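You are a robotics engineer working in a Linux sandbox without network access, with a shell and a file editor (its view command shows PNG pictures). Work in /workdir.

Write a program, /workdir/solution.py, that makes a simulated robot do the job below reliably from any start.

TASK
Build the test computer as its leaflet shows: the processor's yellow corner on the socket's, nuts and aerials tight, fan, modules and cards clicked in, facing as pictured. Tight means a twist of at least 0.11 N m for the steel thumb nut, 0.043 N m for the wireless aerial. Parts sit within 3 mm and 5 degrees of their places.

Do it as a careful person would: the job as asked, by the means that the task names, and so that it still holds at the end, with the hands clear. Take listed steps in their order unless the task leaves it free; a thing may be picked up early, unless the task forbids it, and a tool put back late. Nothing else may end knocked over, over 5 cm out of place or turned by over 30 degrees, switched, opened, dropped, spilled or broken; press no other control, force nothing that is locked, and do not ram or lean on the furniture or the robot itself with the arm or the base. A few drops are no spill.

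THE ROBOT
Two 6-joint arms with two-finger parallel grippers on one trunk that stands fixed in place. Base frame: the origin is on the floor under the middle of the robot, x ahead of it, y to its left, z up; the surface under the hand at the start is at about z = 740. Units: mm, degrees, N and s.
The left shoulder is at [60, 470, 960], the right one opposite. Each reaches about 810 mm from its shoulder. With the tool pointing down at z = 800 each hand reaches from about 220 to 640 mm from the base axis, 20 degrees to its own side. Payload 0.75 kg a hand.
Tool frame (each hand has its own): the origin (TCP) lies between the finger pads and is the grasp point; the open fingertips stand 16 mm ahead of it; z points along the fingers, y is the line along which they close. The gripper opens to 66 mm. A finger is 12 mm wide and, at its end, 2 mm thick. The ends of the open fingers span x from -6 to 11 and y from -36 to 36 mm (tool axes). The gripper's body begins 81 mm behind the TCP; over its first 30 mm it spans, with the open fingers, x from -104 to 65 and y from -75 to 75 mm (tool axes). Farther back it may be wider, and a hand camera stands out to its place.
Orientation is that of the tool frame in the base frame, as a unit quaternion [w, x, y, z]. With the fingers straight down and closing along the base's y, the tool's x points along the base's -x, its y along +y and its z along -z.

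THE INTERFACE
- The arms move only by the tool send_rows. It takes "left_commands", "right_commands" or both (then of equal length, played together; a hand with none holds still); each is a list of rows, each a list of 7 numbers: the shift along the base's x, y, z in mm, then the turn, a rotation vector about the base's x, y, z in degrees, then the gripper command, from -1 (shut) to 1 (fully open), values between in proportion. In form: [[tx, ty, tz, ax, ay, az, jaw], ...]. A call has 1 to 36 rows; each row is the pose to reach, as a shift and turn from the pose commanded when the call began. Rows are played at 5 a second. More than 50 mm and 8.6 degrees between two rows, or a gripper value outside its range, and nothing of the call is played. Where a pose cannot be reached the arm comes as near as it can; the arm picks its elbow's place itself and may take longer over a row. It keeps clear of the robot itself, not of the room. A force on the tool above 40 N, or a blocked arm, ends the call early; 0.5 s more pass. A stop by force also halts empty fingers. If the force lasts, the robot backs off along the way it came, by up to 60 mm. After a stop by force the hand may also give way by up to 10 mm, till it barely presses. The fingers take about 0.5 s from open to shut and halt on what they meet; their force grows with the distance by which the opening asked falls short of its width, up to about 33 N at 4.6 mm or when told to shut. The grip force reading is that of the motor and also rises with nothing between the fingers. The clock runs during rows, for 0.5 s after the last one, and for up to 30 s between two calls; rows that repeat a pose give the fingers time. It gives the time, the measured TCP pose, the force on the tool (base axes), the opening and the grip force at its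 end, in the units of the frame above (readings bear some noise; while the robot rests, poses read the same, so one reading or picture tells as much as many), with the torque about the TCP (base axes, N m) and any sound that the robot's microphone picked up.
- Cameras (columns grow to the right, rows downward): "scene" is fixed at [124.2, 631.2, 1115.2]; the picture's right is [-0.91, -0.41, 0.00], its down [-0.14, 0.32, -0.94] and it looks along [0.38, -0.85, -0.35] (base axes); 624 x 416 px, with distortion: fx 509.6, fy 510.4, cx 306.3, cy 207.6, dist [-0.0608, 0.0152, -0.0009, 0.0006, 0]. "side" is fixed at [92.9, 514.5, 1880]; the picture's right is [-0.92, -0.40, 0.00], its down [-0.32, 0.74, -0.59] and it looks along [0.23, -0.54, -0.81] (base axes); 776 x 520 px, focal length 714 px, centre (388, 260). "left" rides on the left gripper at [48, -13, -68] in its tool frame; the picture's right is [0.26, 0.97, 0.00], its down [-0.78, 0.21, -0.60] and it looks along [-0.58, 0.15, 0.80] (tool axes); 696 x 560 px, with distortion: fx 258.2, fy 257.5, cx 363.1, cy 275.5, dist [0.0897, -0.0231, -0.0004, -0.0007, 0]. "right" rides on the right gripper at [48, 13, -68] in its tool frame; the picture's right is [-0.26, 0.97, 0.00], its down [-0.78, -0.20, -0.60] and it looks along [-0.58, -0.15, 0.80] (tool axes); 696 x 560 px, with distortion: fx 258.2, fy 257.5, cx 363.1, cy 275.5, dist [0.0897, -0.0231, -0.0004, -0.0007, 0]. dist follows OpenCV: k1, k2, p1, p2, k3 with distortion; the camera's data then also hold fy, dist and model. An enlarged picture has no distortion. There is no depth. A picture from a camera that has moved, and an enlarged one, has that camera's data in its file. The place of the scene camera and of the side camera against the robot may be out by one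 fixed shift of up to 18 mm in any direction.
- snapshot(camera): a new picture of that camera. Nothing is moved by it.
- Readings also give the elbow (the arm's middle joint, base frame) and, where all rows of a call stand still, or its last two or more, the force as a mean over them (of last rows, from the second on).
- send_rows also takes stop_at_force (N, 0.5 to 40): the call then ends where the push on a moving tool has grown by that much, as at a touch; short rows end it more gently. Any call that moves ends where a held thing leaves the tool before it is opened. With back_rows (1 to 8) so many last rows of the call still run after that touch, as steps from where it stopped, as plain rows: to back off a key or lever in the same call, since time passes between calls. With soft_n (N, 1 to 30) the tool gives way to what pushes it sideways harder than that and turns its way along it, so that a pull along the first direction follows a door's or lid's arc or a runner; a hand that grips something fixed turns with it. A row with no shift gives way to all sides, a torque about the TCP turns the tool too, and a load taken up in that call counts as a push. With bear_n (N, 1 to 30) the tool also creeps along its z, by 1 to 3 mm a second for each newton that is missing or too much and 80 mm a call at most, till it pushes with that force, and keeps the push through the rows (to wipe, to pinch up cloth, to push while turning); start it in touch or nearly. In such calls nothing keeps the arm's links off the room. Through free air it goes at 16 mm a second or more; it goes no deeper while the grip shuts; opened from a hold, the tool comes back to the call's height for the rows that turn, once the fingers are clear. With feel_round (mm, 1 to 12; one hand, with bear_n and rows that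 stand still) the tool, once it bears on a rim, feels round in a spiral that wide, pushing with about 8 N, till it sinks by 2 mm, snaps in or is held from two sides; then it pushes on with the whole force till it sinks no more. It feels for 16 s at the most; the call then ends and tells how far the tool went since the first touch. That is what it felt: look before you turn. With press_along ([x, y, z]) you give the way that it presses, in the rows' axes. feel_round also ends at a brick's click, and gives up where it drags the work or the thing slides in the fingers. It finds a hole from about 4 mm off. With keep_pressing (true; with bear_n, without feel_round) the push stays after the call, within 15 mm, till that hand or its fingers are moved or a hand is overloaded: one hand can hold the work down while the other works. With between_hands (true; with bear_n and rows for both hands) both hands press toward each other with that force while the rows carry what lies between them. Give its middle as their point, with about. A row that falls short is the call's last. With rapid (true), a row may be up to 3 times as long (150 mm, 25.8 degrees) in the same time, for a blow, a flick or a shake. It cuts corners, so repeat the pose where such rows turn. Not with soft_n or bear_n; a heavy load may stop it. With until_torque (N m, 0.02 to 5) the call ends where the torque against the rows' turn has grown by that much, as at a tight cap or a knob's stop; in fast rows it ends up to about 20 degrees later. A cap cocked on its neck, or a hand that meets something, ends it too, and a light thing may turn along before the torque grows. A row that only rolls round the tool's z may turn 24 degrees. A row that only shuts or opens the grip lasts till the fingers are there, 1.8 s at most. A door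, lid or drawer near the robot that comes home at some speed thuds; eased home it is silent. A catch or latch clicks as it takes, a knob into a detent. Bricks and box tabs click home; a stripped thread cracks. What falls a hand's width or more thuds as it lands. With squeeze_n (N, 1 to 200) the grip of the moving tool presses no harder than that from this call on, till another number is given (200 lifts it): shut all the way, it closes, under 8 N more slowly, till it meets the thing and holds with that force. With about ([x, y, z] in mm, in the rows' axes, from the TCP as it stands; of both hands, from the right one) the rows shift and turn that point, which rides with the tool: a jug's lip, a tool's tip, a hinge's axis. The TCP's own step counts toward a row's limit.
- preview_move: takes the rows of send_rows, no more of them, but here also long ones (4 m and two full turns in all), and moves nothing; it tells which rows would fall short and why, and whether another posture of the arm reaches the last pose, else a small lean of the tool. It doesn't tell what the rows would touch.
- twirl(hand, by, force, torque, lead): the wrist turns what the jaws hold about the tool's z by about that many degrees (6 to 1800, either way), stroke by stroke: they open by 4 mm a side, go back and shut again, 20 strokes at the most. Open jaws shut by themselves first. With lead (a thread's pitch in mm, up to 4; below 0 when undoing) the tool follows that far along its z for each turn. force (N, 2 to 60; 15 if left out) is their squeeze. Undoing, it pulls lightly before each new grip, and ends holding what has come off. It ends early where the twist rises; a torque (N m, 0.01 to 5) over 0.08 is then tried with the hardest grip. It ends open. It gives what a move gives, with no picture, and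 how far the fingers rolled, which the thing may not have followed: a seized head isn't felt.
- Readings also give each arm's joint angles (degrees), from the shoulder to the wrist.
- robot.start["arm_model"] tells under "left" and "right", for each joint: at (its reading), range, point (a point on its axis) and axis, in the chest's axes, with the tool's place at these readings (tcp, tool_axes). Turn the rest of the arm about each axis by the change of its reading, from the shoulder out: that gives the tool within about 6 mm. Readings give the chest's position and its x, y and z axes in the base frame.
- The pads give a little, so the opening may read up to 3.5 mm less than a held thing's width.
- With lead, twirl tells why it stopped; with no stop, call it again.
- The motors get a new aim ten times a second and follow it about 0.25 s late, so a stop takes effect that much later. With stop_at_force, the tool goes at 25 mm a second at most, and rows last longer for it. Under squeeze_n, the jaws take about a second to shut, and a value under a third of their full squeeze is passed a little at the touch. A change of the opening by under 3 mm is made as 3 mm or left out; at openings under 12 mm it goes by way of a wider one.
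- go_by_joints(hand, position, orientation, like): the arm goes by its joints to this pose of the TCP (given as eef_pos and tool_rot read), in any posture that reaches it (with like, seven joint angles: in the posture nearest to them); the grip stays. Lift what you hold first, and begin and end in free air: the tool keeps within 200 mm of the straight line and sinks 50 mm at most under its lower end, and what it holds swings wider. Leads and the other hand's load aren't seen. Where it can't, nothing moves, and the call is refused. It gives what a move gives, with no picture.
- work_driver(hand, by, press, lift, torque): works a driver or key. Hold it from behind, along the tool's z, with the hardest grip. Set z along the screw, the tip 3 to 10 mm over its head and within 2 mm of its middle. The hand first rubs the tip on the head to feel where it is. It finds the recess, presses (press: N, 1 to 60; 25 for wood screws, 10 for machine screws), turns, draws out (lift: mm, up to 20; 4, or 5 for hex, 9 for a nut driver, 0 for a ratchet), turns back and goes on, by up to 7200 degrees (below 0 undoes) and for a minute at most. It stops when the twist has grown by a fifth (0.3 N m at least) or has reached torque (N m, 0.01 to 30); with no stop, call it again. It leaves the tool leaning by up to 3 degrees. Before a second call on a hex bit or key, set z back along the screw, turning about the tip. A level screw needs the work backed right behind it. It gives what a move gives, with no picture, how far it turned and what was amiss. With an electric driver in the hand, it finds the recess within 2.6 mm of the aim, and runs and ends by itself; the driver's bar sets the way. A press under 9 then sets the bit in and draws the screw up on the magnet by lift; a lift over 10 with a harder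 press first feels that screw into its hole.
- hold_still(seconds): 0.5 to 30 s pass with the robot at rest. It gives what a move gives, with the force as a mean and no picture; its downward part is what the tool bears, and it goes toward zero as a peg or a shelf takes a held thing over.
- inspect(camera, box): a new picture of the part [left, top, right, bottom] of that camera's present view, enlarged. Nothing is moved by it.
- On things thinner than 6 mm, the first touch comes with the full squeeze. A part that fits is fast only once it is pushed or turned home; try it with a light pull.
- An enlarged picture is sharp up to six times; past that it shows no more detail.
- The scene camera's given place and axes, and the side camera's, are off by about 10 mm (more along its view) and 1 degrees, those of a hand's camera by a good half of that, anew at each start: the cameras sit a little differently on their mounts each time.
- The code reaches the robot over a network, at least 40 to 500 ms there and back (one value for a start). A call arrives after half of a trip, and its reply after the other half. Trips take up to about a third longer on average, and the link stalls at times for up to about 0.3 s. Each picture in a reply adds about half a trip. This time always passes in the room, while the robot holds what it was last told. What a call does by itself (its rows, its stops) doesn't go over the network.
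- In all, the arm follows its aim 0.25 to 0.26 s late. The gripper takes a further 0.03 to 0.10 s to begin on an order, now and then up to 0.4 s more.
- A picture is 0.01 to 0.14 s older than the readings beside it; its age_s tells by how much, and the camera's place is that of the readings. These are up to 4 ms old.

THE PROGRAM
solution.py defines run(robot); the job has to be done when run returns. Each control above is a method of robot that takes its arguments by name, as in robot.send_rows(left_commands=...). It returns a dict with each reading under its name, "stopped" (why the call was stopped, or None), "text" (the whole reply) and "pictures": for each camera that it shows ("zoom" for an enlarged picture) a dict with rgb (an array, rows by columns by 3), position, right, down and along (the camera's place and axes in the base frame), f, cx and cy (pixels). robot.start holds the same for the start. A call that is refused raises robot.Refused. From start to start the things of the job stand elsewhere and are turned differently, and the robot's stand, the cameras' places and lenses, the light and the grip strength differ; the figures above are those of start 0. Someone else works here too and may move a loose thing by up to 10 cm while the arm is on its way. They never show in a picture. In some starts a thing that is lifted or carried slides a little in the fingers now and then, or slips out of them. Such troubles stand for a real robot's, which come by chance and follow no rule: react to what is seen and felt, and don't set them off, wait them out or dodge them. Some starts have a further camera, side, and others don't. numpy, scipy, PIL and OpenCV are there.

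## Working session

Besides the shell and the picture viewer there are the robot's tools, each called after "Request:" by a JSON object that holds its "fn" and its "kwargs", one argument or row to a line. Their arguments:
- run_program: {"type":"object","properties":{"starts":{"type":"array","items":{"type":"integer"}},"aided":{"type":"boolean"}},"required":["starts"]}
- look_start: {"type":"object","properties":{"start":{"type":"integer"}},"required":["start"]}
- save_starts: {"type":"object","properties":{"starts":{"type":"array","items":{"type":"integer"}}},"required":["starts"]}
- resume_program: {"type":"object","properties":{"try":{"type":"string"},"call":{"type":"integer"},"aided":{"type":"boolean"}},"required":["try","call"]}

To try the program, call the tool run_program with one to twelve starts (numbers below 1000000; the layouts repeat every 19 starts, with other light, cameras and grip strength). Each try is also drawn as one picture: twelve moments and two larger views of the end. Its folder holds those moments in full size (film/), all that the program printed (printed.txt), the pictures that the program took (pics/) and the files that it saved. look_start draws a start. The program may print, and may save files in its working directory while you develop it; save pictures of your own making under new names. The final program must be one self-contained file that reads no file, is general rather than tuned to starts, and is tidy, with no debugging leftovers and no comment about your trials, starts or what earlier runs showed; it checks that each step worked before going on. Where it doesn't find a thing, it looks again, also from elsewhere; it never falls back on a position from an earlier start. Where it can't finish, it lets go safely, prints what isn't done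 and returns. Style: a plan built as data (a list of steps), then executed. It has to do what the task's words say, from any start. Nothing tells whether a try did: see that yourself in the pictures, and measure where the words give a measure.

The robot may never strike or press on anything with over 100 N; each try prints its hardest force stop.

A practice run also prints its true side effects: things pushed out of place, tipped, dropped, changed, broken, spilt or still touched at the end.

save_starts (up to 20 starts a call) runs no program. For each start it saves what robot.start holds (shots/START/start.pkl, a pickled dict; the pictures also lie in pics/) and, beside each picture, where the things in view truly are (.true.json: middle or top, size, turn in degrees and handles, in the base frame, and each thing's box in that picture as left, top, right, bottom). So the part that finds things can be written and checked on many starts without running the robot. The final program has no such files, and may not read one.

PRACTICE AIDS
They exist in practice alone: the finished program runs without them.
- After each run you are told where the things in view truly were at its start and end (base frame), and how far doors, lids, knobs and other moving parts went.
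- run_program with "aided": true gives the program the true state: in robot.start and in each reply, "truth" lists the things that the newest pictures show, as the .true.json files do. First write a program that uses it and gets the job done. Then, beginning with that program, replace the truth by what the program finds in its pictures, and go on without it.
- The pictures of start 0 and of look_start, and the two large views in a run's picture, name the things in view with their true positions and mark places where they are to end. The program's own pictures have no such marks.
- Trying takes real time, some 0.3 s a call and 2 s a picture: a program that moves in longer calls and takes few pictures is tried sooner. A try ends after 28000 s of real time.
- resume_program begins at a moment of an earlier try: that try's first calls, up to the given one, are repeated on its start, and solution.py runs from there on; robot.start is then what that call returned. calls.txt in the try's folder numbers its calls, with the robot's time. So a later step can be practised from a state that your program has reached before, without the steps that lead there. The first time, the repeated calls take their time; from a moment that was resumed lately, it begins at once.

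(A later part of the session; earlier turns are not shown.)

```bash
cd /workdir && cat src/o_plan.py src/r_run.py
```

```text
from n_scene import *


# ---------------------------------------------------------------- choosing the grips that bring a part to its place

PUT_DOWN, HAND_OVER = 7.0, 6.0      # what a change of grip costs


def free_map(cell, without):
    """How far each 5 mm square of the table lies from things and from edges."""
    free = np.zeros((181, 91), np.uint8)
    free[5:-5, 5:-13] = 1
    for thing in cell.things:
        if thing.frame is None or thing in without or thing.name in ("deck", "leaflet"):
            continue
        for solid in thing.shape.solids:
            corners = carry(thing.frame, solid[:3] + solid[3:6] * grid((-1, 1), (-1, 1), (-1, 1)))
            outline = cv2.convexHull(map_cells(corners).astype(np.int32))
            if corners[:, 2].max() > MAT + 1 or thing.kind:
                cv2.fillConvexPoly(free, outline, 0)
            cv2.polylines(free, [outline], True, 0, 1 + int(max(corners[:, 2].max() - 60, 0) / 6))
    return 5 * cv2.distanceTransform(free, cv2.DIST_L2, 3)


def map_cells(points):
    return np.clip((points[..., :2] + [225, 450]) / 5 + 0.5, 0, [90, 180]).astype(int)


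def stations(cell, part, without):
    """Poses in which a part can be put down for a while, within reach of both arms or near one of them."""
    shape, free = part.shape, free_map(cell, without)
    spots = grid(range(-190, 160, 10), range(-420, 421, 10), (0,))
    spots[:, 2] = MAT * (depth_in(TRAY.solids[:1], spots) < 0)
    distances = np.array([norm((spots - arm.shoulder)[:, :2], axis=1) for arm in cell.arms])
    strains = np.vstack([np.maximum(np.abs(distances - 440) - 40, 0), np.maximum(distances.max(0) - 520, 0)])
    strains, places = strains + 3 * np.maximum(FRONT + 70 - spots[:, 0], 0), []
    for up in part.kind.stands:
        height = np.abs(up) @ (shape.high - shape.middle)
        for yaw in [0] if up in UP and part.kind.round else range(0, 360, 30):
            lying = pose((0, 0, height), rz(yaw) @ turn(90 * np.cross(up, UP[0]))) @ pose(-shape.middle)
            columns, rows = np.moveaxis(map_cells(spots[:, None] + carry(lying, shape.feet[:, :3])), -1, 0)
            room = free[rows, columns].min(1)
            worth = np.where(room > 7, np.minimum(room, 30 + 1.2 * height) - 0.3 * strains + 8 * cell.whims(len(room)), -np.inf)
            places += [shifted(lying, spots[index]) for index in set(worth.argmax(1)) if room[index] > 7]
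    return places


def pair_costs(grips):
    """What it costs for two hands to hold a part by each two grips, and the turn of the second that does best."""
    hands = np.array([carry_balls(frame, coarse_hand(width + 10)) for frame, width in zip(grips.frames, grips.widths)])
    turns = grips.alike[::3] if grips.kind.round else grips.alike[:1]
    costs = np.full((len(turns), len(hands), len(hands)), np.inf)
    for cost, turning in zip(costs, turns):
        others = carry_balls(turning, hands.reshape(-1, 4))
        for row, hand, frame in zip(cost, hands, grips.frames):
            room = (cdist(hand[:, :3], others[:, :3]) - hand[:, 3:] - others[:, 3]).min(0).reshape(len(hands), -1).min(1)
            alike = (turning @ grips.frames)[:, :3, 2] @ frame[:3, 2]
            row[:] = np.where((room > 3) & (alike < 0.6), HAND_OVER + 8 * np.exp(-np.abs(room) / 6) + alike ** 2, np.inf)
    return costs.min(0), turns[costs.argmin(0)]


def meeting(cell, part, frames, widths):
    """A pose of a part, low over the table, at which the left and the right hand can hold it by a grip each, or None."""
    backed = [frame @ np.array([pose((0, 0, -back)) for back in (0, 15, 30, 50)]) for frame in frames]
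    hands = [hand_balls(arm.sign, min(width + 10, OPEN)) for arm, width in zip(cell.arms, widths)]
    if min(ball_gap(carry_balls(backed[one], hands[one]), carry_balls(frames[1 - one], hands[1 - one])).min()
           for one in (0, 1)) < 5.5:
        return None
    left, right = frames[0][:3, 2], frames[1][:3, 2]
    across = unit(right - left)
    below = unit(left + right + 0.01 * frames[0][:3, 0] - across * (across @ (0.01 * frames[0][:3, 0])))
    upright = inverse(pose((frames[0][:3, 3] + frames[1][:3, 3]) / 2, np.c_[np.cross(below, across), across, -below]))
    middle = (cell.arms[0].shoulder + cell.arms[1].shoulder) / 2
    options = grid((-180, -120, -60), (-60, 0, 60), range(90, 260, 30), (-25, 0, 25), (-25, 0, 25), (-30, 0, 30, 60, 90))
    places = np.array([pose((x, middle[1] + y, z), rz(heading) @ rx(lean) @ ry(-tip)) @ upright
                       for x, y, z, heading, lean, tip in options])
    margin = np.min([arm.margin(places @ tool) for arm, tools in zip(cell.arms, backed) for tool in tools[::3]], 0)
    worth = np.minimum(margin, 20) - 0.15 * options[:, 2] - 20 * (options[:, 0] < FRONT + 50) + 5 * cell.whims(len(options))
    places = places[margin > 4][np.argsort(-worth[margin > 4])]
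    balls = np.vstack([carry_balls(frame, coarse_hand(width + 10)) for frame, width in zip(frames, widths)]
                      + [part.shape.balls[::3]])
    free = cell.room(carry_balls(places, balls), [part]).min(1) > 22 if len(places) else np.zeros(0, bool)
    return places[free.argmax()] if free.any() else None


class Transfer:
    """The cheapest chain of grips that takes a part to a goal; without a goal, to any free spot."""

    def __init__(self, cell, part, goal, pushed=False):
        self.cell, self.part, self.goal = cell, part, goal
        self.grips = cell.grips[part.kind]
        if part.holder:
            self.grips = self.grips.with_taken(inverse(part.holder.in_hand), part.holder.width)
        self.start, self.end = np.full((2, 2, len(self.grips.frames)), np.inf)
        if part.holder:
            self.start[cell.arms.index(part.holder), -1] = 0
        else:
            self.start = self.costs_at(part.frame) + self.grips.flaws
        if goal is not None:
            self.end = self.costs_at(goal) + np.where(pushed & ~self.grips.pushes, 5 * HAND_OVER, 0)
        if part.holder and part.holder.hold_failed:
            self.end[:, -1] += 4 * PUT_DOWN

    def costs_at(self, place):
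        return np.array([hold_costs(self.cell, arm, self.part, place, self.grips)[0] for arm in self.cell.arms])

    def keep_some_grips(self):
        """Goes on with the grips that suit the start or the end best, and an even share of the others."""
        count = len(self.grips.frames)
        some = set(pick_some(130, count)) | {count - 1}
        for costs in (*self.start, *(self.end + self.grips.flaws)):
            order = np.argsort(costs)[:np.isfinite(costs).sum()]
            some |= set(order[:25]) | set(order[pick_some(45, len(order))])
        some = sorted(some)
        self.grips, self.start, self.end = self.grips.only(some), self.start[:, some], self.end[:, some]

    def chain(self, tables, pairs):
        """The cheapest way as a cost and a list of (side, grip, what follows, where or to which grip)."""
        values = [self.end if self.goal is not None else tables.min(0, initial=np.inf)]
        for _ in range(3):
            anew = values[-1] + self.grips.flaws
            waiting = PUT_DOWN + (tables + anew).min((1, 2), initial=np.inf)
            values.append(np.min([values[0], (tables + waiting[:, None, None]).min(0, initial=np.inf),
                                  (pairs + anew[::-1, None]).min(2)], 0))
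        side, grip = np.unravel_index((self.start + values[-1]).argmin(), self.start.shape)
        cost, links = self.start[side, grip] + values[-1][side, grip], []
        while np.isfinite(cost) and values[-1][side, grip] < values[0][side, grip]:
            value, anew = values.pop()[side, grip], values[-1] + self.grips.flaws
            takers = pairs[grip] + anew[1 - side]
            if takers.min() <= value + 1e-6:
                links.append((side, grip, "hand over", takers.argmin()))
                side, grip = 1 - side, takers.argmin()
            else:
                totals = tables[:, side, grip, None, None] + tables + anew
                station, *taker = np.unravel_index(totals.argmin(), totals.shape)
                links.append((side, grip, "put down", station))
                side, grip = taker
        last = ("set in", None) if self.goal is not None else ("put down", tables[:, side, grip].argmin() if len(tables) else 0)
        return cost, links + [(side, grip, *last)]

    def solve(self):
        """The first grip, what follows on it, and for that the place, or the other hand's grip and the meeting."""
        cell, part = self.cell, self.part
        direct = self.start + self.end
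        if direct.min() < min(self.start.min() + (self.end + self.grips.flaws).min() + HAND_OVER, 1e9) + 3 * bool(part.holder):
            side, grip = np.unravel_index(direct.argmin(), direct.shape)
            return cell.arms[side], self.grips.only([grip]), "set in", self.goal
        if not np.isfinite(self.start).any() or not (self.goal is None or np.isfinite(self.end).any()):
            raise NoRoom(f"there is no room to hold the {part.name}")
        self.keep_some_grips()
        places = stations(cell, part, [part] * (self.goal is not None or part.holder is not None))
        tables = np.array([[rough_costs(arm, place, self.grips) for arm in cell.arms] for place in places])
        tables = tables.reshape(-1, *self.start.shape)
        (pairs, turns), checked, meetings = pair_costs(self.grips), set(), {}
        for _ in range(80):
            cost, links = self.chain(tables, pairs)
            if not np.isfinite(cost):
                break
            sound = True
            for side, grip, action, detail in links:
                if action == "put down" and detail not in checked:
                    checked.add(detail)
                    tables[detail], sound = self.costs_at(places[detail]), False
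                if action == "hand over":
                    frames = [self.grips.frames[grip], turns[grip, detail] @ self.grips.frames[detail]]
                    order = slice(None, None, 1 - 2 * side)
                    place = meeting(cell, part, frames[order], self.grips.widths[[grip, detail]][order])
                    meetings[grip, detail] = frames[1], self.grips.widths[detail], place
                    if place is None:
                        pairs[grip, detail], sound = np.inf, False
            if sound:
                side, grip, action, detail = links[0]
                self.links = cost, links
                target = self.goal if action == "set in" else places[detail] if action == "put down" else meetings[grip, detail]
                return cell.arms[side], self.grips.only([grip]), action, target
        raise NoRoom(f"no chain of grips takes the {part.name} to its place")


def rough_costs(arm, place, grips):
    """The least that each grip may cost on a part that lies free at a place."""
    costs, tools = reach_costs(arm, place, grips, 20)
    level = carry(place, grips.kind.shape.feet[:, :3])[:, 2].min()
    some = np.isfinite(costs)
    balls = carry_balls(tools[some], np.vstack([BODY_BALLS, [(56, 0, -86, 22)]]))
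    costs[some] += np.where((balls[..., 2] - balls[..., 3]).min(1) > level + 4, 0.7, np.inf)
    return costs.min(0)
from q_build import *


# ---------------------------------------------------------------- the job

def card_step(title, kind, slot):
    x, y, length, width = SLOTS[slot]
    return Step(title, kind, pose((x, y, SLOT_TOP - TAB), rz(0 if length > width else -90)), TAB, 0.9, catch=4.3)


PLAN = [
    Step("processor into its socket", PROCESSOR, pose((*SOCKET, 33.6)), 3, 0.7),
    Step("heat sink onto the studs", SINK, pose((*SOCKET, 39.6)), 15, 0.9),
    *[Step(f"{which} thumb nut tight", NUT, pose((*stud, 47)), 8.4, 0.7, thread=Thread(4.9, 0.8, 200, 0.13))
      for which, stud in zip(("near", "far"), STUDS)],
    Step("fan clicked onto the heat sink", FAN, pose((*SOCKET, 62.8)), 6.5, 0.6, catch=2, onto=SINK),
    card_step("left memory stick clicked in", MEMORY, "left memory"),
    card_step("right memory stick clicked in", MEMORY, "right memory"),
    card_step("orange module clicked in", ORANGE, "orange"),
    card_step("yellow module clicked in", YELLOW, "yellow"),
    card_step("graphics card clicked in", GRAPHICS, "graphics"),
    card_step("sound card clicked in", SOUND, "sound"),
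    *[Step(f"{which} aerial tight", AERIAL, pose((*post, 44)), 6.2, 0.8, thread=Thread(1.8, 0.6, 26, 0.06))
      for which, post in zip(("far", "near"), POSTS[::-1])],
]


def covers(other, part, place):
    """Whether a loose thing lies on a part that is at some place, or over it."""
    lifted = np.vstack([carry(above(place, height), part.shape.skin[::3]) for height in (6, 12, 20)])
    return depth_in(other.shape.solids, carry(inverse(other.frame), lifted)).min() < -1


def loose_things(cell, but):
    return [thing for thing in cell.things if thing.kind and not thing.fitted and thing.frame is not None and thing is not but]


def choose_part(cell, step):
    """The part for a step: one that is in hand, else the nearest of its kind that lies free."""
    def trouble(part):
        if part.frame is None or part.holder:
            return -1 if part.holder else np.inf
        covered = any(covers(other, part, part.frame) for other in loose_things(cell, part))
        return norm(part.middle - step.place[:3, 3]) + 20 * hindrance(cell, part, None, []) + 1000 * covered
    return min((part for part in cell.things if part.kind is step.kind and not part.fitted), key=trouble)


def hindrance(cell, part, place, gone):
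    """How awkward it would be to hold a part where it lies, and at a place, if some things were gone."""
    things, cell.things = cell.things, [thing for thing in cell.things if thing not in gone]
    transfer, cell.things = Transfer(cell, part, place), things
    return min(transfer.start.min(), 40) + (place is not None) * min(transfer.end.min(), 40)


def get_at(cell, part):
    """Where a lying part is hard to take, makes do with daring grips, or else shoves it."""
    def hard():
        return hindrance(cell, part, None, []) > 39 - 7 * min(cell.setbacks, 4)
    if hard() and not cell.grips[part.kind].daring:
        cell.grips[part.kind] = Grips(part.kind, *PINCHES[part.kind], daring=2)
    if hard() and shove(cell, part):
        locate(cell, part)


def clear_round(cell, part, place):
    """Sets aside the loose parts that lie on a part or on its place, or that keep the hands from either."""
    loose = sorted(loose_things(cell, part), key=lambda other: min(
        ball_gap(carry_balls(frame, part.shape.balls), carry_balls(other.frame, other.shape.balls)) for frame in (part.frame, place)))
    gone = [other for other in loose if covers(other, part, place) or (not part.holder and covers(other, part, part.frame))]
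    spoilt = hindrance(cell, part, place, gone) - 10
    if spoilt > 0 and spoilt > hindrance(cell, part, place, loose):
        choices = [[*gone, *more] for count in (1, 2, 3) for more in itertools.combinations(loose[:6 - count], count)]
        gone = min([gone] + choices, key=lambda some: hindrance(cell, part, place, some) + 7 * len(some))
    for other in sorted(set(gone), key=lambda other: -other.middle[2]):
        empty_hands(cell)
        locate(cell, other)
        get_at(cell, other)
        bring(cell, other, None)
    return bool(gone)


def empty_hands(cell):
    for arm in cell.arms:
        if arm.held:
            bring(cell, arm.held, None)


def build_in(cell, step):
    """Gets a part for a step, frees it and its place, and sets it in; gives the part."""
    part = choose_part(cell, step)
    if part.holder and (part.holder.hold_failed or part.holder.askew):
        cell.grips[part.kind].shun(part.holder.grip)
    if not part.holder or part.holder.askew:
        empty_hands(cell)
        locate(cell, part)
    if clear_round(cell, part, step.place):
        locate(cell, part)
    if step.catch or part.holder or not sits(cell, part, step):
        if not part.holder:
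            get_at(cell, part)
        bring(cell, part, step.place, step.catch > 0)
        part.holder.hold_failed = True      # unless the part goes in now
        set_in(cell, part, step)
    part.fitted = True
    return part


def carry_out(cell, step):
    """Does a step, and goes at it anew after each setback."""
    part = None
    for cell.setbacks in range(12):
        try:
            for arm in cell.arms:
                check_hold(cell, arm)
                if arm.held:
                    cell.edge_away(arm)
            part = part or build_in(cell, step)
            return tighten(cell, part, step) if step.thread else None
        except (Setback, ValueError) as setback:
            print(f"{step.title}: {setback}")
    raise Setback("a step has failed too often")


def set_down(cell, arm):
    """Lowers what a hand holds straight down till it stands on something, and lets go."""
    with contextlib.suppress(Setback):
        ease_down(cell, arm.held, above(arm.held.frame, -250), 0, 1)
    let_go(cell, arm, min(arm.width + 12, OPEN), arm.held.frame)


def withdraw(cell):
    """Puts down what the hands still hold and takes them away from the work."""
    for arm in cell.arms * 2:
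        with contextlib.suppress(Setback, ValueError):
            check_hold(cell, arm)
            if arm.held:
                bring(cell, arm.held, None)
        with contextlib.suppress(Setback):
            if arm.held:
                set_down(cell, arm)
            cell.go(arm, arm.rest)


def run(robot):
    cell, done = Cell(robot), 0
    cell.grips = all_grips()
    try:
        take_stock(cell)
        for step in PLAN:
            carry_out(cell, step)
            done += 1
    except Setback as setback:
        print(f"Not done, as {setback}: " + ", ".join(step.title for step in PLAN[done:]))
    withdraw(cell)
```

```bash
cd /workdir && cat src/p_hold.py
```

```text
from o_plan import *


# ---------------------------------------------------------------- taking, passing on and letting go

DOWN = np.array([0, 0, -1.0])
PINCH = pose((3.5, 0, 12))
BACKS = (45, 30, 60, 80, 100, 20)       # from how far back a hand may come in


def above(frame, height):
    return shifted(frame, -height * DOWN)


def backed(tool, distance):
    return tool @ pose((0, 0, -distance))


def pinched(arm, in_hand):
    """The pose in the hand that is nearest to a given one and lies flat between the pads."""
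    nominal = inverse(PINCH) @ inverse(arm.grip)
    step = offset(np.eye(4), inverse(PINCH) @ in_hand @ inverse(nominal))
    return PINCH @ nudged(np.eye(4), step * [1, 0, 1, 0, 1, 0]) @ nominal


def hiders(cell, part):
    return [(thing.shape.solids, thing.frame) for thing in cell.things if thing.frame is not None and thing is not part
            and norm(thing.middle - part.middle) < thing.shape.radius + part.shape.radius + 60]


def spread_between(shape, one, other):
    """How far the corners of a shape lie apart at two poses, at the most."""
    return norm(carry(one, shape.corners) - carry(other, shape.corners), axis=1).max()


def measure(cell, part, views, swing=8):
    """Fits a held part's pose in the hand to some views, that hand's first; gives how well the edges support it.

    The part may have swung between the pads by about so many degrees; the greater a change, the more support it needs.
    """
    arm, shape, random = part.holder, part.shape, np.random.default_rng(0)
    pinch, expected = arm.tool @ PINCH, arm.tool @ pinched(arm, arm.in_hand)
    slopes = block_diag(pinch[:3, :3].T, pinch[:3, :3].T)
    slopes[:3, 3:] = pinch[:3, :3].T @ np.radians(np.cross(np.eye(3), pinch[:3, 3] - expected[:3, 3])).T
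    belief = slopes.T @ trust((4, 0.3, 4), (0.8, swing, 0.8)) @ slopes
    sharp, own, others = [copy.copy(view.close or view) for view in views], views[0].doubt, hiders(cell, part)
    for view, enlarged in zip(views, sharp):
        enlarged.doubt = 0.1 if view.arm is arm else np.hypot(own, view.doubt)
    search = Search(sharp, [], [], (0, 0), (5, 5))

    def slid(starts, count, spreads):
        """The likeliest of many poses that lie slid between the pads from some poses."""
        slides = random.normal(size=(count, 6)) * [1, 0, 1, 0, swing / 4, 0] * np.resize(spreads, (count, 1))
        slides = np.array([pinch @ nudged(np.eye(4), slide) for slide in slides]) @ inverse(pinch)
        frames = (slides[:, None] @ starts).reshape(-1, 4, 4)
        return frames[np.argsort(-search.edge_score(shape, frames, sharp, 100))]

    def worth(found):
        change = np.tanh(spread_between(shape, found[0], expected) / 5) * (0.02 if len(views) > 1 else 0.1)
        colours = search.colour_score(shape, found[0][None], sharp, 900)[0] * (1 - search.spill(part.kind, found[0]))
        return found[1] * (0.15 + colours) * (1 - change)

    def best_of(starts):
        return max((fit(shape, start, sharp, (1.2, 0.8, 0.5, 0.3, 0.25), (expected, belief), others) for start in starts), key=worth)
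    starts = []
    for start in slid(expected[None], 4000, (1.5, 3, 4, 7))[:150]:
        if len(starts) < 10 and all(spread_between(shape, start, other) > 3 for other in starts):
            starts.append(start)
    frame, support = best_of([expected] + [slid(start[None], 8 * swing, 0.6)[0] for start in starts])
    sight = unit(frame[:3, 3] - views[0].camera[:3, 3])
    for way in (sight, frame[:3, np.argmax(shape.high - shape.low)], sight):
        frame, support = best_of([shifted(frame, step * way) for step in (0, -1.5, 1.5, -3, 3)])
    if support < 0.25 + 0.17 * np.tanh(spread_between(shape, frame, expected) / 10):
        frame, support = arm.tool @ arm.in_hand, 0
    arm.in_hand = inverse(arm.tool) @ frame
    if len(views) > 1 and support > 0.35 and views[1].doubt < own:
        seen = fit(shape, frame, [views[1].close or views[1]], (0.5, 0.3), (frame, trust(own, 0.01)), others)[0]
        arm.local = pose(seen[:3, 3] - frame[:3, 3]) @ arm.local
    part.frame = arm.tool @ arm.in_hand
    return support


def around(part, frame=None):
    """Points that frame a part in a picture."""
    shape = part.shape
    return carry(part.frame if frame is None else frame, shape.middle + 1.2 * (shape.corners - shape.middle))


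def gauge(cell, part, watcher=None):
    """Sees how a part lies in the hand, again if it has slid; the other hand may watch from the side."""
    check_hold(cell, part.holder)
    for swing in (8, 8, 45):
        before = part.frame
        views = cell.looks((part.holder, watcher), around(part))
        support = measure(cell, part, views, swing)
        if support > 0.35 and (spread_between(part.shape, before, part.frame) < 4 or swing > 8):
            break


def check_hold(cell, arm):
    """Makes sure that a part is still between the fingers as it was taken; one that is gone is taken to lie below them."""
    part = arm.held
    if part and not -4.5 < arm.gap - arm.width < 2.5:
        if arm.gap > 2:
            arm.width, arm.askew = arm.gap + 1, True
            raise Setback(f"the {part.name} has gone askew in the {arm.side} hand")
        arm.held, part.holder, part.frame = None, None, above(part.frame, PCB - part.middle[2])
        raise Setback(f"the {part.name} has slipped from the {arm.side} hand")


def come_near(cell, arm, poses):
    """Takes an arm through free air to the first of some poses that it can get to."""
    for frame in poses:
        if arm.margin(frame) > -1:
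            with contextlib.suppress(NoWay):
                return cell.travel(arm, frame)
    raise NoWay(f"no free way for the {arm.side} arm")


def approach(cell, arm, part, tool, gap):
    """Opens a hand and takes it to where it can come straight in to a pose on a part; shuns that grip if it cannot."""
    cell.jaws(arm, gap, squeeze_n=200)
    way = np.array([backed(tool, back) for back in range(0, max(BACKS) + 1, 5)])
    room = np.minimum.accumulate(cell.room(carry_balls(way, hand_balls(arm.sign, gap)), [part]).min(1))
    try:
        come_near(cell, arm, [way[back // 5] for back in BACKS if room[back // 5] > min(room[0], 1.5) - 1])
    except NoWay:
        cell.grips[part.kind].shun(inverse(part.frame) @ tool)
        raise


def take(cell, arm, part, grip, width, gap):
    """Closes a hand on a part, whether that lies or is held out by the other hand."""
    approach(cell, arm, part, part.frame @ grip, gap)
    if part.holder:
        gauge(cell, part, arm)
    view = cell.look(arm, around(part)).sharpest(part.middle)
    view.doubt = 0.05
    place, support = fit(part.shape, part.frame, [view], (2, 1.2, 0.7, 0.4), (part.frame, trust(1.2, 2)), hiders(cell, part))
    if support < 0.3:
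        raise Setback(f"the {part.name} is not where it was")
    tool = place @ grip
    landed = cell.land(arm, tool, tool[:3, 2], (14, 8, 4), [(0, 0, TIP)], (1.3, 1.1))
    arm.grip, arm.width = grip, width
    if landed and gap > width + 9:
        cell.jaws(arm, width + 6)
    in_hand = pinched(arm, inverse(arm.tool) @ place)
    if landed:
        cell.jaws(arm, 0)
    if not (landed and -4.5 < arm.gap - width < 4):
        cell.grips[part.kind].shun(grip)
        cell.jaws(arm, gap)
        draw_back(cell, arm, part)
        raise Setback(f"the {arm.side} hand did not get hold of the {part.name}")
    arm.held, arm.in_hand, arm.width, part.holder = part, in_hand, max(width, arm.gap), arm
    arm.hold_failed = arm.askew = False


def draw_back(cell, arm, part):
    """Draws an open hand back from a part, as far as it takes to be clear of it."""
    tool, balls = arm.tool_at(arm.aim), hand_balls(arm.sign, arm.gap)
    skin = carry(inverse(tool) @ part.frame, part.shape.skin)
    within = TIP - skin[np.abs(skin[:, 0]) < 30, 2].min(initial=TIP)
    for back in (max(40, within + 12), 40, 25, 15):
        way = np.array(between(tool, backed(tool, back), 5))
        if arm.margin(way[-1]) > -2 and (back == 15 or cell.room(carry_balls(way, balls), [part]).min() > 0):
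            return cell.line(arm, way[-1], 8, relax=True)


def let_go(cell, arm, gap, place=None):
    """Opens a hand and draws it back; the part stays at a place, or in the other hand."""
    part, arm.held = arm.held, None
    if part.holder is arm:
        part.holder, part.frame = None, place
    cell.jaws(arm, gap)
    draw_back(cell, arm, part)


def pick_up(cell, arm, part, grips):
    _, tools, gaps = hold_costs(cell, arm, part, part.frame, grips)
    part.frame = tools[0] @ inverse(grips.frames[0])
    cell.make_way(arm)
    take(cell, arm, part, grips.frames[0], grips.widths[0], gaps[0])
    cell.line(arm, above(arm.tool_at(arm.aim), 20), 5, relax=True)
    gauge(cell, part)


def place_for_hand(cell, part, place, nearest=True):
    """The one of a place's like poses that is nearest to a held part's, or suits its hand, and the opening to let go with."""
    arm = part.holder
    grips = cell.grips[part.kind].with_taken(inverse(arm.in_hand), arm.width).only([-1])
    if nearest:
        grips.alike = min(grips.alike, key=lambda like: apart(place @ like, part.frame)[1])[None]
    costs, tools, gaps = hold_costs(cell, arm, part, place, grips)
    if not np.isfinite(costs[0]):
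        raise Setback(f"the {part.name} has shifted in the {arm.side} hand")
    return tools[0] @ arm.in_hand, gaps[0]


def carry_over(cell, part, place, heights):
    """Brings a held part over a place."""
    arm, place = part.holder, place_for_hand(cell, part, place, False)[0]
    come_near(cell, arm, [above(place, height) @ inverse(arm.in_hand) for height in heights])
    check_hold(cell, arm)


def ease_down(cell, part, place, low, patience):
    """Lowers a held part to a height over a place, and stirs it where it sticks; gives the height that it gets to."""
    arm, stuck = part.holder, 0
    grip, height = inverse(arm.in_hand), part.frame[2, 3] - place[2, 3]
    while height > low + 0.7 and stuck <= patience:
        if stuck < 2:
            lower = above(place, max(height - 3.5, low - 0.5)) @ grip
            cell.press(arm, [lower] * 3, place[:3, 3], 2 * stuck)
        else:
            angles, radius = np.arange(1, 17) * np.pi / 4, 0.8 * (stuck - 1)
            stirs = np.c_[np.cos(angles), np.sin(angles), np.zeros((16, 3)), np.sin(1.5 * angles) * 40 / (30 + part.shape.radius)]
            frames = [nudged(above(place, height - 1), radius * stir) @ grip for stir in (*stirs, *np.zeros((2, 6)))]
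            cell.press(arm, frames, place[:3, 3], 2.5)
        before, height = height, part.frame[2, 3] - place[2, 3]
        stuck = stuck + 1 if height > before - 0.7 else 0
    return height


def push_home(cell, part, place, most):
    """Pushes a held part down harder and harder, up to a force, till it clicks or turns out to stand on a rim."""
    arm, heights, aim = part.holder, [part.frame[2, 3] - place[2, 3]], np.inf
    for force in range(4, most + 1, 4):
        aim = max(min(aim, heights[-1] - 1), 0)
        cell.press(arm, [above(place, aim) @ inverse(arm.in_hand)] * 4, place[:3, 3], force - np.array([2, 0, 0, 0]))
        heights.append(part.frame[2, 3] - place[2, 3])
        gives_way = norm(part.frame[:2, 3] - place[:2, 3]) > 4 or heights[-1] < -4
        if "snap" in cell.heard or gives_way or (force >= 16 and heights[-1] > max(heights[1] - 0.5, 3)):
            break
    tool = above(place, max(heights[-1], 0)) @ inverse(arm.in_hand)
    cell.press(arm, [tool] * 4, place[:3, 3], force * np.array([0.6, 0.3, 0, 0]))


def shoves(cell, part):
    """Ways and lengths by which a lying part can slide freely to where a hand gets at it, the best first."""
    skin = carry_balls(part.frame, np.insert(part.shape.skin[::3], 3, 0, axis=1))
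    least, options = min(cell.room(skin, [part]).min(), 0) - 1.5, []
    long_axis = part.frame[:3, np.argmax(part.shape.high - part.shape.low)]
    for angle in range(0, 360, 30):
        way = rz(angle) @ unit(long_axis * [1, 1, 0] + [1e-6, 0, 0])
        for length in range(5, 71, 5):
            moved = shifted(part.frame, length * way)
            on_table = (np.abs(part.middle[:2] + length * way[:2]) < (-FRONT - 25, 440)).all()
            if not on_table or cell.room(skin + np.r_[length * way, 0], [part]).min() < least:
                break
            if length % 15 == 10 and length > 15:
                cost = min(hold_costs(cell, arm, part, moved, cell.grips[part.kind])[0].min() for arm in cell.arms)
                options.append((min(cost, 30) + 0.02 * length + cell.whims(1)[0], way, length))
    return [option[1:] for option in sorted(options, key=lambda option: option[0])]


def pushers(cell, arm, part, way, length):
    """The first and last pose for shut fingers that push a part along a way, with how awkward that is; or None."""
    skin = carry(part.frame, part.shape.skin)
    skin = skin[np.abs((skin - part.middle) @ np.cross(way, UP[0])) < 4]
    low = min(skin[skin @ way < (skin @ way).min() + 4, 2].min() + 2, part.middle[2])
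    rear = part.middle + ((skin - part.middle) @ way).min() * way
    tools = np.array([pose((*rear[:2], height), facing(rz(heading) @ ry(-tilt) @ DOWN, roll)) @ pose((-3.5, 0, -TIP))
                      for height in np.linspace(low, max(skin[:, 2].max() - 3.5, low), 3) for tilt in range(0, 50, 8)
                      for heading in (range(0, 360, 20) if tilt else [0]) for roll in range(0, 360, 20)])
    steps = [pose(-8 * way - rise * DOWN) for rise in (30, 10)] + [pose(gone * way) for gone in np.linspace(-8, length - 3, 8)]
    margin = np.min([arm.margin(step @ tools) for step in (*steps[:3], steps[-1])], 0)
    tools, margin, balls = tools[margin > -0.7], margin[margin > -0.7], hand_balls(arm.sign, 0)
    local = carry_balls(inverse(part.frame) @ tools, balls)[..., :3]
    touch = depth_in(part.shape.solids, local.reshape(-1, 3)).reshape(local.shape[:2]) - balls[:, 3]
    costs = 3 * np.exp(-margin / 2) + 2 * np.abs(tools[:, :3, 0] @ way) + 6 * tools[:, 2, 2] + 0.3 * (tools[:, 2, 3] - low)
    costs[(touch.min(1) < -6) | (touch[:, balls[:, 2] < -5].min(1) < -3)] = np.inf
    slack = np.full(len(tools), np.inf)
    for step in steps:
        some = np.isfinite(costs)
        slack[some] = np.minimum(slack[some], (cell.room(carry_balls(step @ tools[some], balls), [part]) - needed_room(balls)).min(1))
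        costs[slack < -0.5 - 0.5 * min(cell.setbacks, 3)] = np.inf
    if not np.isfinite(costs).any():
        return None
    costs += 3 * np.exp(-slack)
    return costs.min(), arm, steps[2] @ tools[costs.argmin()], steps[-1] @ tools[costs.argmin()]


def shove(cell, part):
    """Pushes a lying part that no hand can get at to a better place; gives whether there was a way to."""
    for way, length in shoves(cell, part)[:10]:
        options = [option for arm in cell.arms if (option := pushers(cell, arm, part, way, length))]
        if options:
            _, arm, first, last = min(options, key=lambda option: option[0])
            cell.make_way(arm)
            cell.jaws(arm, 0)
            come_near(cell, arm, [above(first, height) for height in (30, 45, 20)])
            cell.look(arm)
            if cell.land(arm, first, DOWN, (14, 8, 4), [(0, 0, TIP)], (1.5, 1)):
                part.frame = shifted(part.frame, length * way)
                cell.line(arm, last, 3, stop_at_force=25)
            cell.line(arm, shifted(arm.tool_at(arm.aim), -4 * way - 30 * DOWN), 6, relax=True)
            cell.jaws(arm, OPEN)
            return True
    return False
```

```bash
cd /workdir && cat src/q_build.py; cat hooks.py; cat edit.py
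```

```text
from p_hold import *


# ---------------------------------------------------------------- building the parts in

STROKE_STEP = 6     # degrees a row, in turning a part down its thread


class Thread(typing.NamedTuple):
    travel: float       # how far the part goes down its thread
    pitch: float
    squeeze: float      # the grip, which slips before the thread can strip
    twist: float        # the torque at which a stroke ends


class Step(typing.NamedTuple):
    title: str
    kind: Kind
    place: np.ndarray   # where the part comes to sit; one with a thread, before it is turned
    mouth: float        # how far above that it enters
    play: float         # by how much it may miss sideways there
    catch: float = 0.0  # how far above its place it meets a catch that it has to be pushed past
    thread: Thread = None
    onto: Kind = None   # the part that it lies on


def foot_of(part):
    """Some points at the lower end of a part, in its own frame."""
    low = part.shape.points[part.shape.points[:, 2] < 5]
    return low[pick_some(12, len(low))]


def misfit(part, place, frame):
    """How far a pose is from a place: sideways, in height, in angle, and in the height of its body's highest corner."""
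    step, body = offset(place, frame), part.shape.solids[0]
    angle = np.degrees(np.arccos(min(frame[2, 2], 1))) if part.kind.round else norm(step[3:])
    return np.array([norm(step[:2]), max(step[2], -0.4 * step[2]), angle, step[2] + np.abs(frame[2, :2]) @ body[3:5]])


def seen_at(cell, part, place, arms):
    """The pose near a place at which the hands' cameras see a part, and how well its edges support that."""
    views = cell.looks(arms, around(part, place))
    length = part.shape.solids[0, 3]
    starts = [place] + [place @ pose((0, 0, 2.5), ry(np.degrees(rise / length))) for rise in (-2.5, 2.5) if length > 30]
    return max((fit(part.shape, start, [view.close or view for view in views], (2.5, 1.5, 1, 0.6, 0.35),
                    (start, trust(1.5, 3)), hiders(cell, part)) for start in starts), key=lambda found: found[1])


def sits(cell, part, step):
    """Whether a part, as it was last seen, sits at a step's place; if so, it is taken to be just there."""
    allowed = (4, 3, 8, 3.5) if step.catch else (2.2, 1.7, 4, 2.5)
    for place in step.place @ cell.grips[part.kind].alike:
        if (misfit(part, place, part.frame) < allowed).all():
            part.frame = place
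            return True
    return False


def check_seat(cell, part, step, arms):
    """Makes sure by the look of it, from the side too if need be, that a part left at a step's place sits there."""
    left_at = part.frame
    for again in (False, True):
        if again:
            eyes = [(arms[0].tool @ arms[0].eye)[:3, 3]]
            arms = arms[0], vantage(cell, [cell.other(arms[0])], part, carry(left_at, foot_of(part)), eyes, -0.5)
        part.frame, support = seen_at(cell, part, left_at, arms)
        if support > 0.3 and sits(cell, part, step):
            return
        part.frame = left_at
    locate(cell, part)
    if not sits(cell, part, step):
        raise Setback(f"the {part.name} does not sit in its place")


def true_place(cell, step, arms):
    """A step's place, moved with the part that it lies on."""
    for base in cell.things:
        if step.onto and base.kind is step.onto:
            step_aside = offset(base.frame, seen_at(cell, base, base.frame, arms)[0])
            return nudged(step.place, np.clip(step_aside * [1, 1, 0, 0, 0, 1], -1.3, 1.3))
    return step.place


def set_in(cell, part, step):
    """Lines a held part up with its place, lowers it, clicks it in where that is asked, and lets go."""
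    arm, foot = part.holder, foot_of(part)
    carry_over(cell, part, step.place, step.mouth + np.array([14, 20, 9]))
    watcher = vantage(cell, [cell.other(arm)], part, carry(part.frame, foot), [(arm.tool @ arm.eye)[:3, 3]], -0.5)
    goal, cell.heard, lengthwise = true_place(cell, step, (arm, watcher)), "", 0
    for attempt in range(5):
        gauge(cell, part, watcher)
        place, gap = place_for_hand(cell, part, goal)
        aim = place @ pose((lengthwise, 0, 0))
        cell.land(arm, above(aim, step.mouth - 1) @ inverse(arm.in_hand), DOWN, (8, 4), carry(arm.in_hand, foot),
                  (step.play, 2.5), relax=False)
        ease_down(cell, part, aim, step.catch, 1 if step.catch and attempt % 2 == 0 else 4)
        aside, height, angle, _ = misfit(part, aim, part.frame)
        if step.catch and height < step.mouth + 1.5 and aside < 3.5 and angle < 6:
            if attempt == 3:
                cell.feel_in(arm, 26)
            else:
                push_home(cell, part, aim, 28 if attempt else 24)
        if "snap" not in cell.heard:
            gauge(cell, part, watcher)
        height = part.frame[2, 3] - place[2, 3]
        if "snap" in cell.heard or (not step.catch and abs(height) < min(0.5 * step.mouth, 2)):
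            let_go(cell, arm, gap, place)
            return check_seat(cell, part, step, (arm, watcher))
        rise = 2 * part.shape.solids[0, 3] * part.frame[2, 0]     # the end that stands higher has missed
        lengthwise = np.clip(0.5 * lengthwise - 0.4 * rise, -1.2, 1.2)
        cell.line(arm, above(arm.tool, step.mouth + 14 - height), 5, relax=True)
    raise Setback(f"the {part.name} does not go in")


def put_down(cell, part, place):
    arm = part.holder
    carry_over(cell, part, place, (20, 15, 30))
    gauge(cell, part)
    place, gap = place_for_hand(cell, part, place)
    cell.close_in(arm, above(place, 2) @ inverse(arm.in_hand), DOWN, (10, 5))
    ease_down(cell, part, place, -5, 1)
    let_go(cell, arm, gap, place)


def hand_over(cell, part, grip, width, place):
    giver, taker = part.holder, cell.other(part.holder)
    cell.travel(giver, place @ inverse(giver.in_hand))
    check_hold(cell, giver)
    take(cell, taker, part, grip, width, min(width + 10, OPEN))
    let_go(cell, giver, min(giver.width + 10, OPEN))
    gauge(cell, part)


def bring(cell, part, goal, pushed=False):
    """Takes a part from grip to grip till it is held by one that suits a goal; without a goal, sets it aside."""
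    for _ in range(12):
        arm, grips, action, target = Transfer(cell, part, goal, pushed).solve()
        if not part.holder:
            pick_up(cell, arm, part, grips)
        elif action == "hand over":
            hand_over(cell, part, *target)
        elif action == "put down":
            put_down(cell, part, target)
            if goal is None:
                return
            locate(cell, part)
        else:
            return
    raise Setback(f"the {part.name} does not get into a fitting grip")


def longest_run(good):
    """Where the longest stretch of true values begins, and its length, for each row."""
    lengths = np.zeros((len(good), good.shape[1] + 1), int)
    for column in reversed(range(good.shape[1])):
        lengths[:, column] = (lengths[:, column + 1] + 1) * good[:, column]
    return lengths.argmax(1), lengths.max(1)


def best_stroke(cell, part, seat):
    """The arm, opening and tool poses, in the part's frame, that turn a round part clockwise by the most at one go."""
    grips = cell.grips[part.kind]
    grips = grips.only(grips.frames[:, 2, 2] < -0.25)
    turns = np.array([pose(rotation=rz(-angle)) for angle in range(0, 720, STROKE_STEP)])
    poses = turns @ grips.frames[:, None]
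    prices = 25 * grips.flaws + 150 * (1 + grips.frames[:, 2, 2])
    options, best = [], (-np.inf, None)
    for arm in cell.arms:
        good = arm.margin(above(seat, 12) @ poses) > 2
        good[good] = (arm.margin(seat @ poses[good]) > 2) & (arm.margin(backed(seat @ poses[good], 28)) > 0)
        worths = np.minimum(STROKE_STEP * longest_run(good)[1], 290) - prices
        options += [(worth, arm, index, good[index]) for index, worth in enumerate(worths) if good[index].any()]
    for hope, arm, index, good in sorted(options, key=lambda option: -option[0])[:150]:
        for spare, price in ((14, 0), (8, 25)) if hope > best[0] else ():
            balls = hand_balls(arm.sign, grips.widths[index] + spare)
            room = cell.room(carry_balls(seat @ poses[index, :len(turns) // 2], balls), [part]) - needed_room(balls)
            (first,), (count,) = longest_run(good[None] & np.tile(room.min(1) > 2, 2))
            count = min(count, 290 // STROKE_STEP)
            worth = STROKE_STEP * count - prices[index] - price
            if count > 3 and worth > best[0]:
                best = worth, (arm, grips.widths[index], spare, poses[index, first:first + count])
    if best[1] is None:
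        raise Setback(f"there is no room to turn the {part.name}")
    return best[1]


def tighten(cell, part, step):
    """Turns a part down its thread, stroke by stroke, till fresh grips in a row meet the twist that is asked."""
    thread, start = step.thread, step.place
    seat = above(start, -thread.travel)
    arm, width, spare, stroke = best_stroke(cell, part, seat)
    place = part.frame = above(start, -min(thread.pitch * part.turned / 360, thread.travel))
    cell.make_way(arm)
    approach(cell, arm, part, place @ stroke[0], width + spare)
    stops, done, whole, first = 0, 0, 360 * thread.travel / thread.pitch, part.turned
    while stops < (2 if part.turned > 0.85 * whole else 4):
        if part.turned > first:
            cell.send(arm, [arm.read_for(place @ grip) for grip in [*stroke[done::-1], stroke[0]]], relax=True)
        if part.turned > first + 1.6 * whole + 360:
            raise Setback(f"the {part.name} does not get tight")
        cell.look(arm)
        tool = place @ stroke[0]
        if (np.abs(carry(inverse(tool), arm.tool[:3, 3])) > (2, 1.3, 2.5)).any():
            cell.land(arm, tool, tool[:3, 2], (14, 8, 4) if part.turned == first else (7, 3.5), [(0, 0, TIP)], (1.3, 2))
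        cell.jaws(arm, 0, squeeze_n=thread.squeeze)
        if not -4.5 < arm.gap - width < 2.5:
            cell.jaws(arm, width + spare, squeeze_n=200)
            draw_back(cell, arm, part)
            raise Setback(f"the {arm.side} hand did not get hold of the {part.name}")
        try:
            cell.send(arm, [arm.read_for(place @ grip) for grip in stroke[1:]], until_torque=thread.twist)
            done, stops = len(stroke) - 1, 0
        except Stopped as stop:
            done = np.argmin([apart(place @ grip, arm.tool)[1] for grip in stroke])
            stops = (stops + 1 if done <= 4 else 1) * ("torque" in str(stop))
        cell.jaws(arm, width + spare, squeeze_n=200)
        part.turned += STROKE_STEP * max(done, 1)
        place = part.frame = above(start, -min(thread.pitch * part.turned / 360, thread.travel))
    draw_back(cell, arm, part)
    check_seat(cell, part, step._replace(place=seat), (arm,))
import pickle,time,os,io,traceback,glob
from PIL import Image
np.set_printoptions(precision=2,suppress=True,linewidth=200)
G=globals()
class Rec:
    def __init__(s,robot,n=0): s.r=robot;s.n=n;s.start=robot.start;s.Refused=robot.Refused;s.last=None;s.log=open('log.txt','a');s.t=0
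    def __getattr__(s,name):
        def f(**k):
            s.n+=1;r=getattr(s.r,name)(**k)
            if 'left_eef_pos' in r: s.last=r;s.t=r.get('time_s',0)
            extra=[l for l in r['text'].split('\n') if not l.startswith(('left_','right_','time_s','chest')) and 'joints allow' not in l and 'stops so far' not in l and name not in('snapshot','inspect')]
            if extra: say('   >>',name,' / '.join(extra)[:300])
            return r
        return f
REC=[None];ECHO=[False];import sys
def say(*a):
    t=f'[{REC[0].n}] '+' '.join(str(x) for x in a);ECHO[0] and sys.stdout.write(t+'\n');REC[0].log.write(t+'\n');REC[0].log.flush()
NAMED={k:v for k,v in G.items() if isinstance(v,(Kind,Shape,Thing))}
NAMED.update({k+'.shape':v.shape for k,v in list(NAMED.items()) if isinstance(v,Kind)})
IDS={id(v):k for k,v in NAMED.items()}
class Pk(pickle.Pickler):
    def persistent_id(s,o):
        if id(o) in IDS: return IDS[id(o)]
        if isinstance(o,Rec): return '@robot'
        if isinstance(o,type) and G.get(o.__name__) is o and o.__module__==Cell.__module__: return '#'+o.__name__
class Un(pickle.Unpickler):
    def persistent_load(s,k): return REC[0] if k=='@robot' else G[k[1:]] if k[0]=='#' else NAMED[k]
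def checkpoint(cell,label):
    g=cell.__dict__.pop('grips',None)
    with open(f'ck_{REC[0].n:04d}_{label.replace(" ","_")}.pkl','wb') as f: Pk(f).dump((REC[0].n,cell))
    cell.grips=g
def begin(robot):
    REC[0]=Rec(robot)
    if RESUME:
        n,cell=Un(open(glob.glob('/workdir/runs/'+RESUME+'*')[0],'rb')).load();REC[0].n=n
        say('resumed; joint mismatch',[np.abs(a.read-Arm(a.side,robot.start).read).max().round(2) for a in cell.arms])
    else:
        cell=Cell(REC[0]);cell.grips=all_grips();take_stock(cell);checkpoint(cell,'stock')
    for a in cell.arms: (a.__dict__.setdefault('hold_failed',False),a.__dict__.setdefault('askew',False))
    for t in cell.things: t.__dict__.setdefault("turned",0.)
    cell.grips=all_grips();return cell
def overlay(v,items,size=(330,264)):
    k=2;im=np.ascontiguousarray(cv2.resize((255*(v.rgb/255.)**(1/1.3)).astype(np.uint8),None,fx=k,fy=k,interpolation=cv2.INTER_CUBIC));U=[]
    for sh,X in items:
        u=(v.project(carry(X,sh.outline(carry(inverse(X),v.camera[:3,3]))[0]))+.5)*k-.5;U.append(u)
    u=np.clip(U[0],0,im.shape[1::-1]) if len(U[0]) else np.array([[0,0],im.shape[1::-1]]);c=(u.min(0)+u.max(0))/2;h=float(np.clip(max((u.max(0)-u.min(0))*[.5,.625])*1.35,60,im.shape[1]/2))
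    im=cv2.resize(cv2.getRectSubPix(im,(int(2*h),int(1.6*h)),(float(c[0]),float(c[1]))),size,interpolation=cv2.INTER_AREA)
    for j,u in enumerate(U):
        for p in (u-c)*size[0]/int(2*h)+np.array(size)/2-.5:
            if np.abs(p).max()<2000: cv2.circle(im,(int(p[0]*16),int(p[1]*16)),12,((255,0,255),(0,255,0))[j>0],-1,cv2.LINE_AA,4)
    return im
def shot(label,views,items):
    os.makedirs('dbg',exist_ok=True);im=np.hstack([overlay(v,items) for v in views]);cv2.putText(im,f'{REC[0].n} {label}',(3,14),0,.45,(255,255,0),1)
    Image.fromarray(im).save(f'dbg/{REC[0].n:04d}_{label.replace(" ","_")}.jpg',quality=88)
def pack(v): return None if v is None else dict(picture=v.picture,camera=v.camera,free=np.packbits(v.free>.5),doubt=v.doubt,mat=v.mat,close=pack(v.close),side=v.arm.side)
def keep(label,views,**k):
    if KEEP[0]: os.makedirs('dbg',exist_ok=True);pickle.dump(dict(views=[pack(v) for v in views],**k),open(f'dbg/{REC[0].n:04d}_{label.replace(" ","_")}.pkl','wb'))
KEEP=[True]
def wrap(name,owner=None):
    def deco(h):
        f=getattr(owner,name) if owner else G[name]
        def g(*a,**k): return h(f,*a,**k)
        setattr(owner,name,g) if owner else G.__setitem__(name,g)
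    return deco
def tilt(X): return round(float(np.degrees(np.arccos(np.clip(X[2,2],-1,1)))),1)
@wrap('measure')
def _(f,cell,part,views,*a,**k):
    arm=part.holder;before=arm.in_hand;keep('hand',views,kind=part.name,tool=arm.tool,in_hand=before,grip=arm.grip,others=hiders(cell,part));r=f(cell,part,views,*a,**k)
    say('  measure',part.name,f'sup {r:.2f} gap {arm.gap:.1f}','change',offset(np.eye(4),inverse(PINCH)@arm.in_hand@inverse(before)@PINCH),'doubt',np.array([v.doubt for v in views]))
    shot('hand',[v.close or v for v in views],[(part.shape,part.frame)]);return r
@wrap('find',Search)
def _(f,s,kind,*a,**k):
    q,X=f(s,kind,*a,**k)
    if X is not None and a:
        c=carry(X,kind.shape.middle);say('  find',kind.name,f'{q:.2f}',c,'tilt',tilt(X),'moved %.1f %.0f'%apart(X@pose(kind.shape.middle),a[0][0]@pose(kind.shape.middle)),'twins',np.array(s.weighed[-len(kind.twins):]))
        shot('find',[v.sharpest(c) for v in s.views],[(kind.shape,X)]);keep('find',s.views,kind=kind.name,hint=a[0][0],found=X,known=[(IDS.get(id(a)),b) for a,b in s.known])
    elif q<.33: say('  coarse',kind.name,f'{q:.2f}')
    return q,X
@wrap('solve',Transfer)
def _(f,T):
    T.links=None;t0=time.process_time();r=f(T);a,g,act,tg=r
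    say('  plan',T.part.name,a.side,act,f'{time.process_time()-t0:.1f}s',f'{(T.start+T.end).min():.1f}' if not T.links else f'{T.links[0]:.1f} '+' '.join('LR'[l[0]]+':'+l[2] for l in T.links[1]));return r
FITS=[None]
@wrap('fit')
def _(f,*a,**k):
    r=f(*a,**k);FITS[0]=(a,r);return r
@wrap('take')
def _(f,cell,arm,part,grip,width,gap):
    X=part.frame;FITS[0]=None
    try: return f(cell,arm,part,grip,width,gap)
    finally:
        if FITS[0]:
            a,(Y,sup)=FITS[0];say('  take',part.name,arm.side,f'tilt {180-tilt(Y@grip):.0f} open {gap:.0f} sup {sup:.2f} refit',offset(X,Y),f'gap {arm.gap:.1f}/{width}','miss',offset(Y@grip,arm.tool));shot('take',a[2],[(part.shape,Y)])
def part_of(cell,kind): return [t for t in cell.things if t.kind is kind and not t.fitted][0]
def state(cell,arm): 
    r=REC[0].last;return f"F {np.array(r.get(arm.side+'_mean force',r[arm.side+'_force']))} T {np.array(r[arm.side+'_torque'])}"
@wrap('jaws',Cell)
def _(f,cell,arm,gap,**k):
    r=f(cell,arm,gap,**k)
    if gap==0: say('  shut',arm.side,f'gap {arm.gap:.1f} force',r[arm.side+'_finger_force'])
    return r
@wrap('send',Cell)
def _(f,cell,arm,reads,*a,**k):
    before=arm.read;r=f(cell,arm,reads,*a,**k);moved=next((q for q in reads[::-1] if np.abs(q-reads[-1]).max()>1e-6),before)
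    with open('moves.txt','a') as o: o.write(' '.join(f'{v:.3f}' for v in np.r_[REC[0].n,arm.sign,bool(k.get('relax')),k.get('loads') is not None,cell.grips[arm.held.kind].weight if arm.held else 0,before,arm.aim,unchain(arm.sign,arm.command),arm.read,arm.lean,arm.trim,reads[-1]-moved])+'\n')
    return r
@wrap('land',Cell)
def _(f,cell,arm,frame,*a,**k):
    n=REC[0].n;r=f(cell,arm,frame,*a,**k);say('  land',REC[0].n-n,'calls',offset(frame,arm.tool));return r
@wrap('press',Cell)
def _(f,cell,arm,frames,point,forces):
    cell.n_heard=len(cell.heard);r=f(cell,arm,frames,point,forces)
    if VERBOSE[0]: say('    press',len(frames),f'{np.max(forces):.0f}N',(arm.held.frame[:3,3]-point).round(1))
    return r
VERBOSE=[True]
@wrap('seen_at')
def _(f,cell,part,place,*a):
    r=f(cell,part,place,*a);b=FITS[0][0];Y,s=r;say('  seat',part.name,f'{s:.2f}',offset(place,Y));shot('seat',b[2],[(part.shape,Y)]);return r
@wrap('follow_board',Cell)
def _(f,cell,A):
    r=f(cell,A)
    if r[0,3]: say('  board slid',offset(np.eye(4),A))
    return r
@wrap('weigh',Search)
def _(f,s,kind,*a):
    r=f(s,kind,*a);s.weighed=getattr(s,'weighed',[])+[r[0]];return r
@wrap('best_stroke')
def _(f,cell,part,*a):
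    t0=time.process_time();r=f(cell,part,*a);say('  stroke',r[0].side,'spare',r[2],'len',len(r[3])*STROKE_STEP,'tilt',180-tilt(r[3][0]),r[3][0][:3,3],f'{time.process_time()-t0:.1f}s');return r
@wrap('set_in')
def _(f,cell,part,step):
    checkpoint(cell,'held '+part.name);say('  set_in',part.holder.side,'tilt',180-tilt(step.place@inverse(part.holder.in_hand)));return f(cell,part,step)
@wrap('tighten')
def _(f,cell,part,step):
    checkpoint(cell,'loose '+part.name);return f(cell,part,step)
QUICK=[False]
class Enough(Exception): pass
@wrap('send',Cell)
def _(f,cell,arm,reads,*a,**k):
    if 'until_torque' in k and QUICK[0]:
        cell.strokes+=1
        if cell.strokes>QUICK[0]: cell.quick_arm=arm;raise Enough
    try: return f(cell,arm,reads,*a,**k)
    except Stopped as e:
        say('  stopped',e);raise
@wrap('tighten')
def _(f,cell,part,step):
    cell.strokes=0
    try: return f(cell,part,step)
    except Enough:
        arm=cell.quick_arm;cell.jaws(arm,arm.gap+12,squeeze_n=200);draw_back(cell,arm,part);seen_at(cell,part,part.frame,(arm,))
def dev_run(robot,steps=None,quick=0):
    QUICK[0]=quick;t0=time.time();cell=begin(robot);bad=[0];times=[f'stock {time.time()-t0:.0f}']
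    def pr(*a):
        REC[0].log.write('!! '+' '.join(map(str,a))+'\n');REC[0].log.flush();sys.stdout.write(f'!! [{REC[0].n}] '+' '.join(map(str,a))[:200]+'\n');bad[0]+=1
        if bad[0]>4: raise Enough
    G['print']=pr
    for i in steps or range(len(PLAN)):
        if i in cell.__dict__.setdefault('did',set()): continue
        t0=time.time();say('STEP',i,PLAN[i].title,f'sim {REC[0].t:.0f}s');bad[0]=0
        try: carry_out(cell,PLAN[i]);cell.did.add(i);checkpoint(cell,f'done{i}');times.append(f'{i}:{time.time()-t0:.0f}')
        except (Enough,Setback): checkpoint(cell,f'failed{i}');times.append(f'{i}:FAILED');bad[0]=-99;withdraw(cell)
    withdraw(cell);sys.stdout.write(' '.join(times)+f' calls {REC[0].n} sim {REC[0].t:.0f} MB {__import__("resource").getrusage(0).ru_maxrss//1024}\n')
@wrap('feel_in',Cell)
def _(f,cell,arm,force,**k):
    r=f(cell,arm,force,**k);say('    bear',force,k,arm.held.frame[:3,3].round(1));return r
@wrap('shove')
def _(f,cell,part):
    checkpoint(cell,'shove');m=part.middle;r=f(cell,part);say('  shoved',part.name,part.middle-m);return r
def sub(p,*pairs):
    p='/workdir/src/'+p;s=open(p).read()
    for a,b in pairs:
        assert s.count(a)==1,(p,s.count(a),a);s=s.replace(a,b)
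    open(p,'w').write(s)
def between(p,a,b,new):
    "replace from the start of a up to (not including) b; b None = end"
    p='/workdir/src/'+p;s=open(p).read();assert s.count(a)==1,(s.count(a),a);i=s.index(a);j=s.index(b,i+1) if b else len(s)
    open(p,'w').write(s[:i]+new+s[j:])
```

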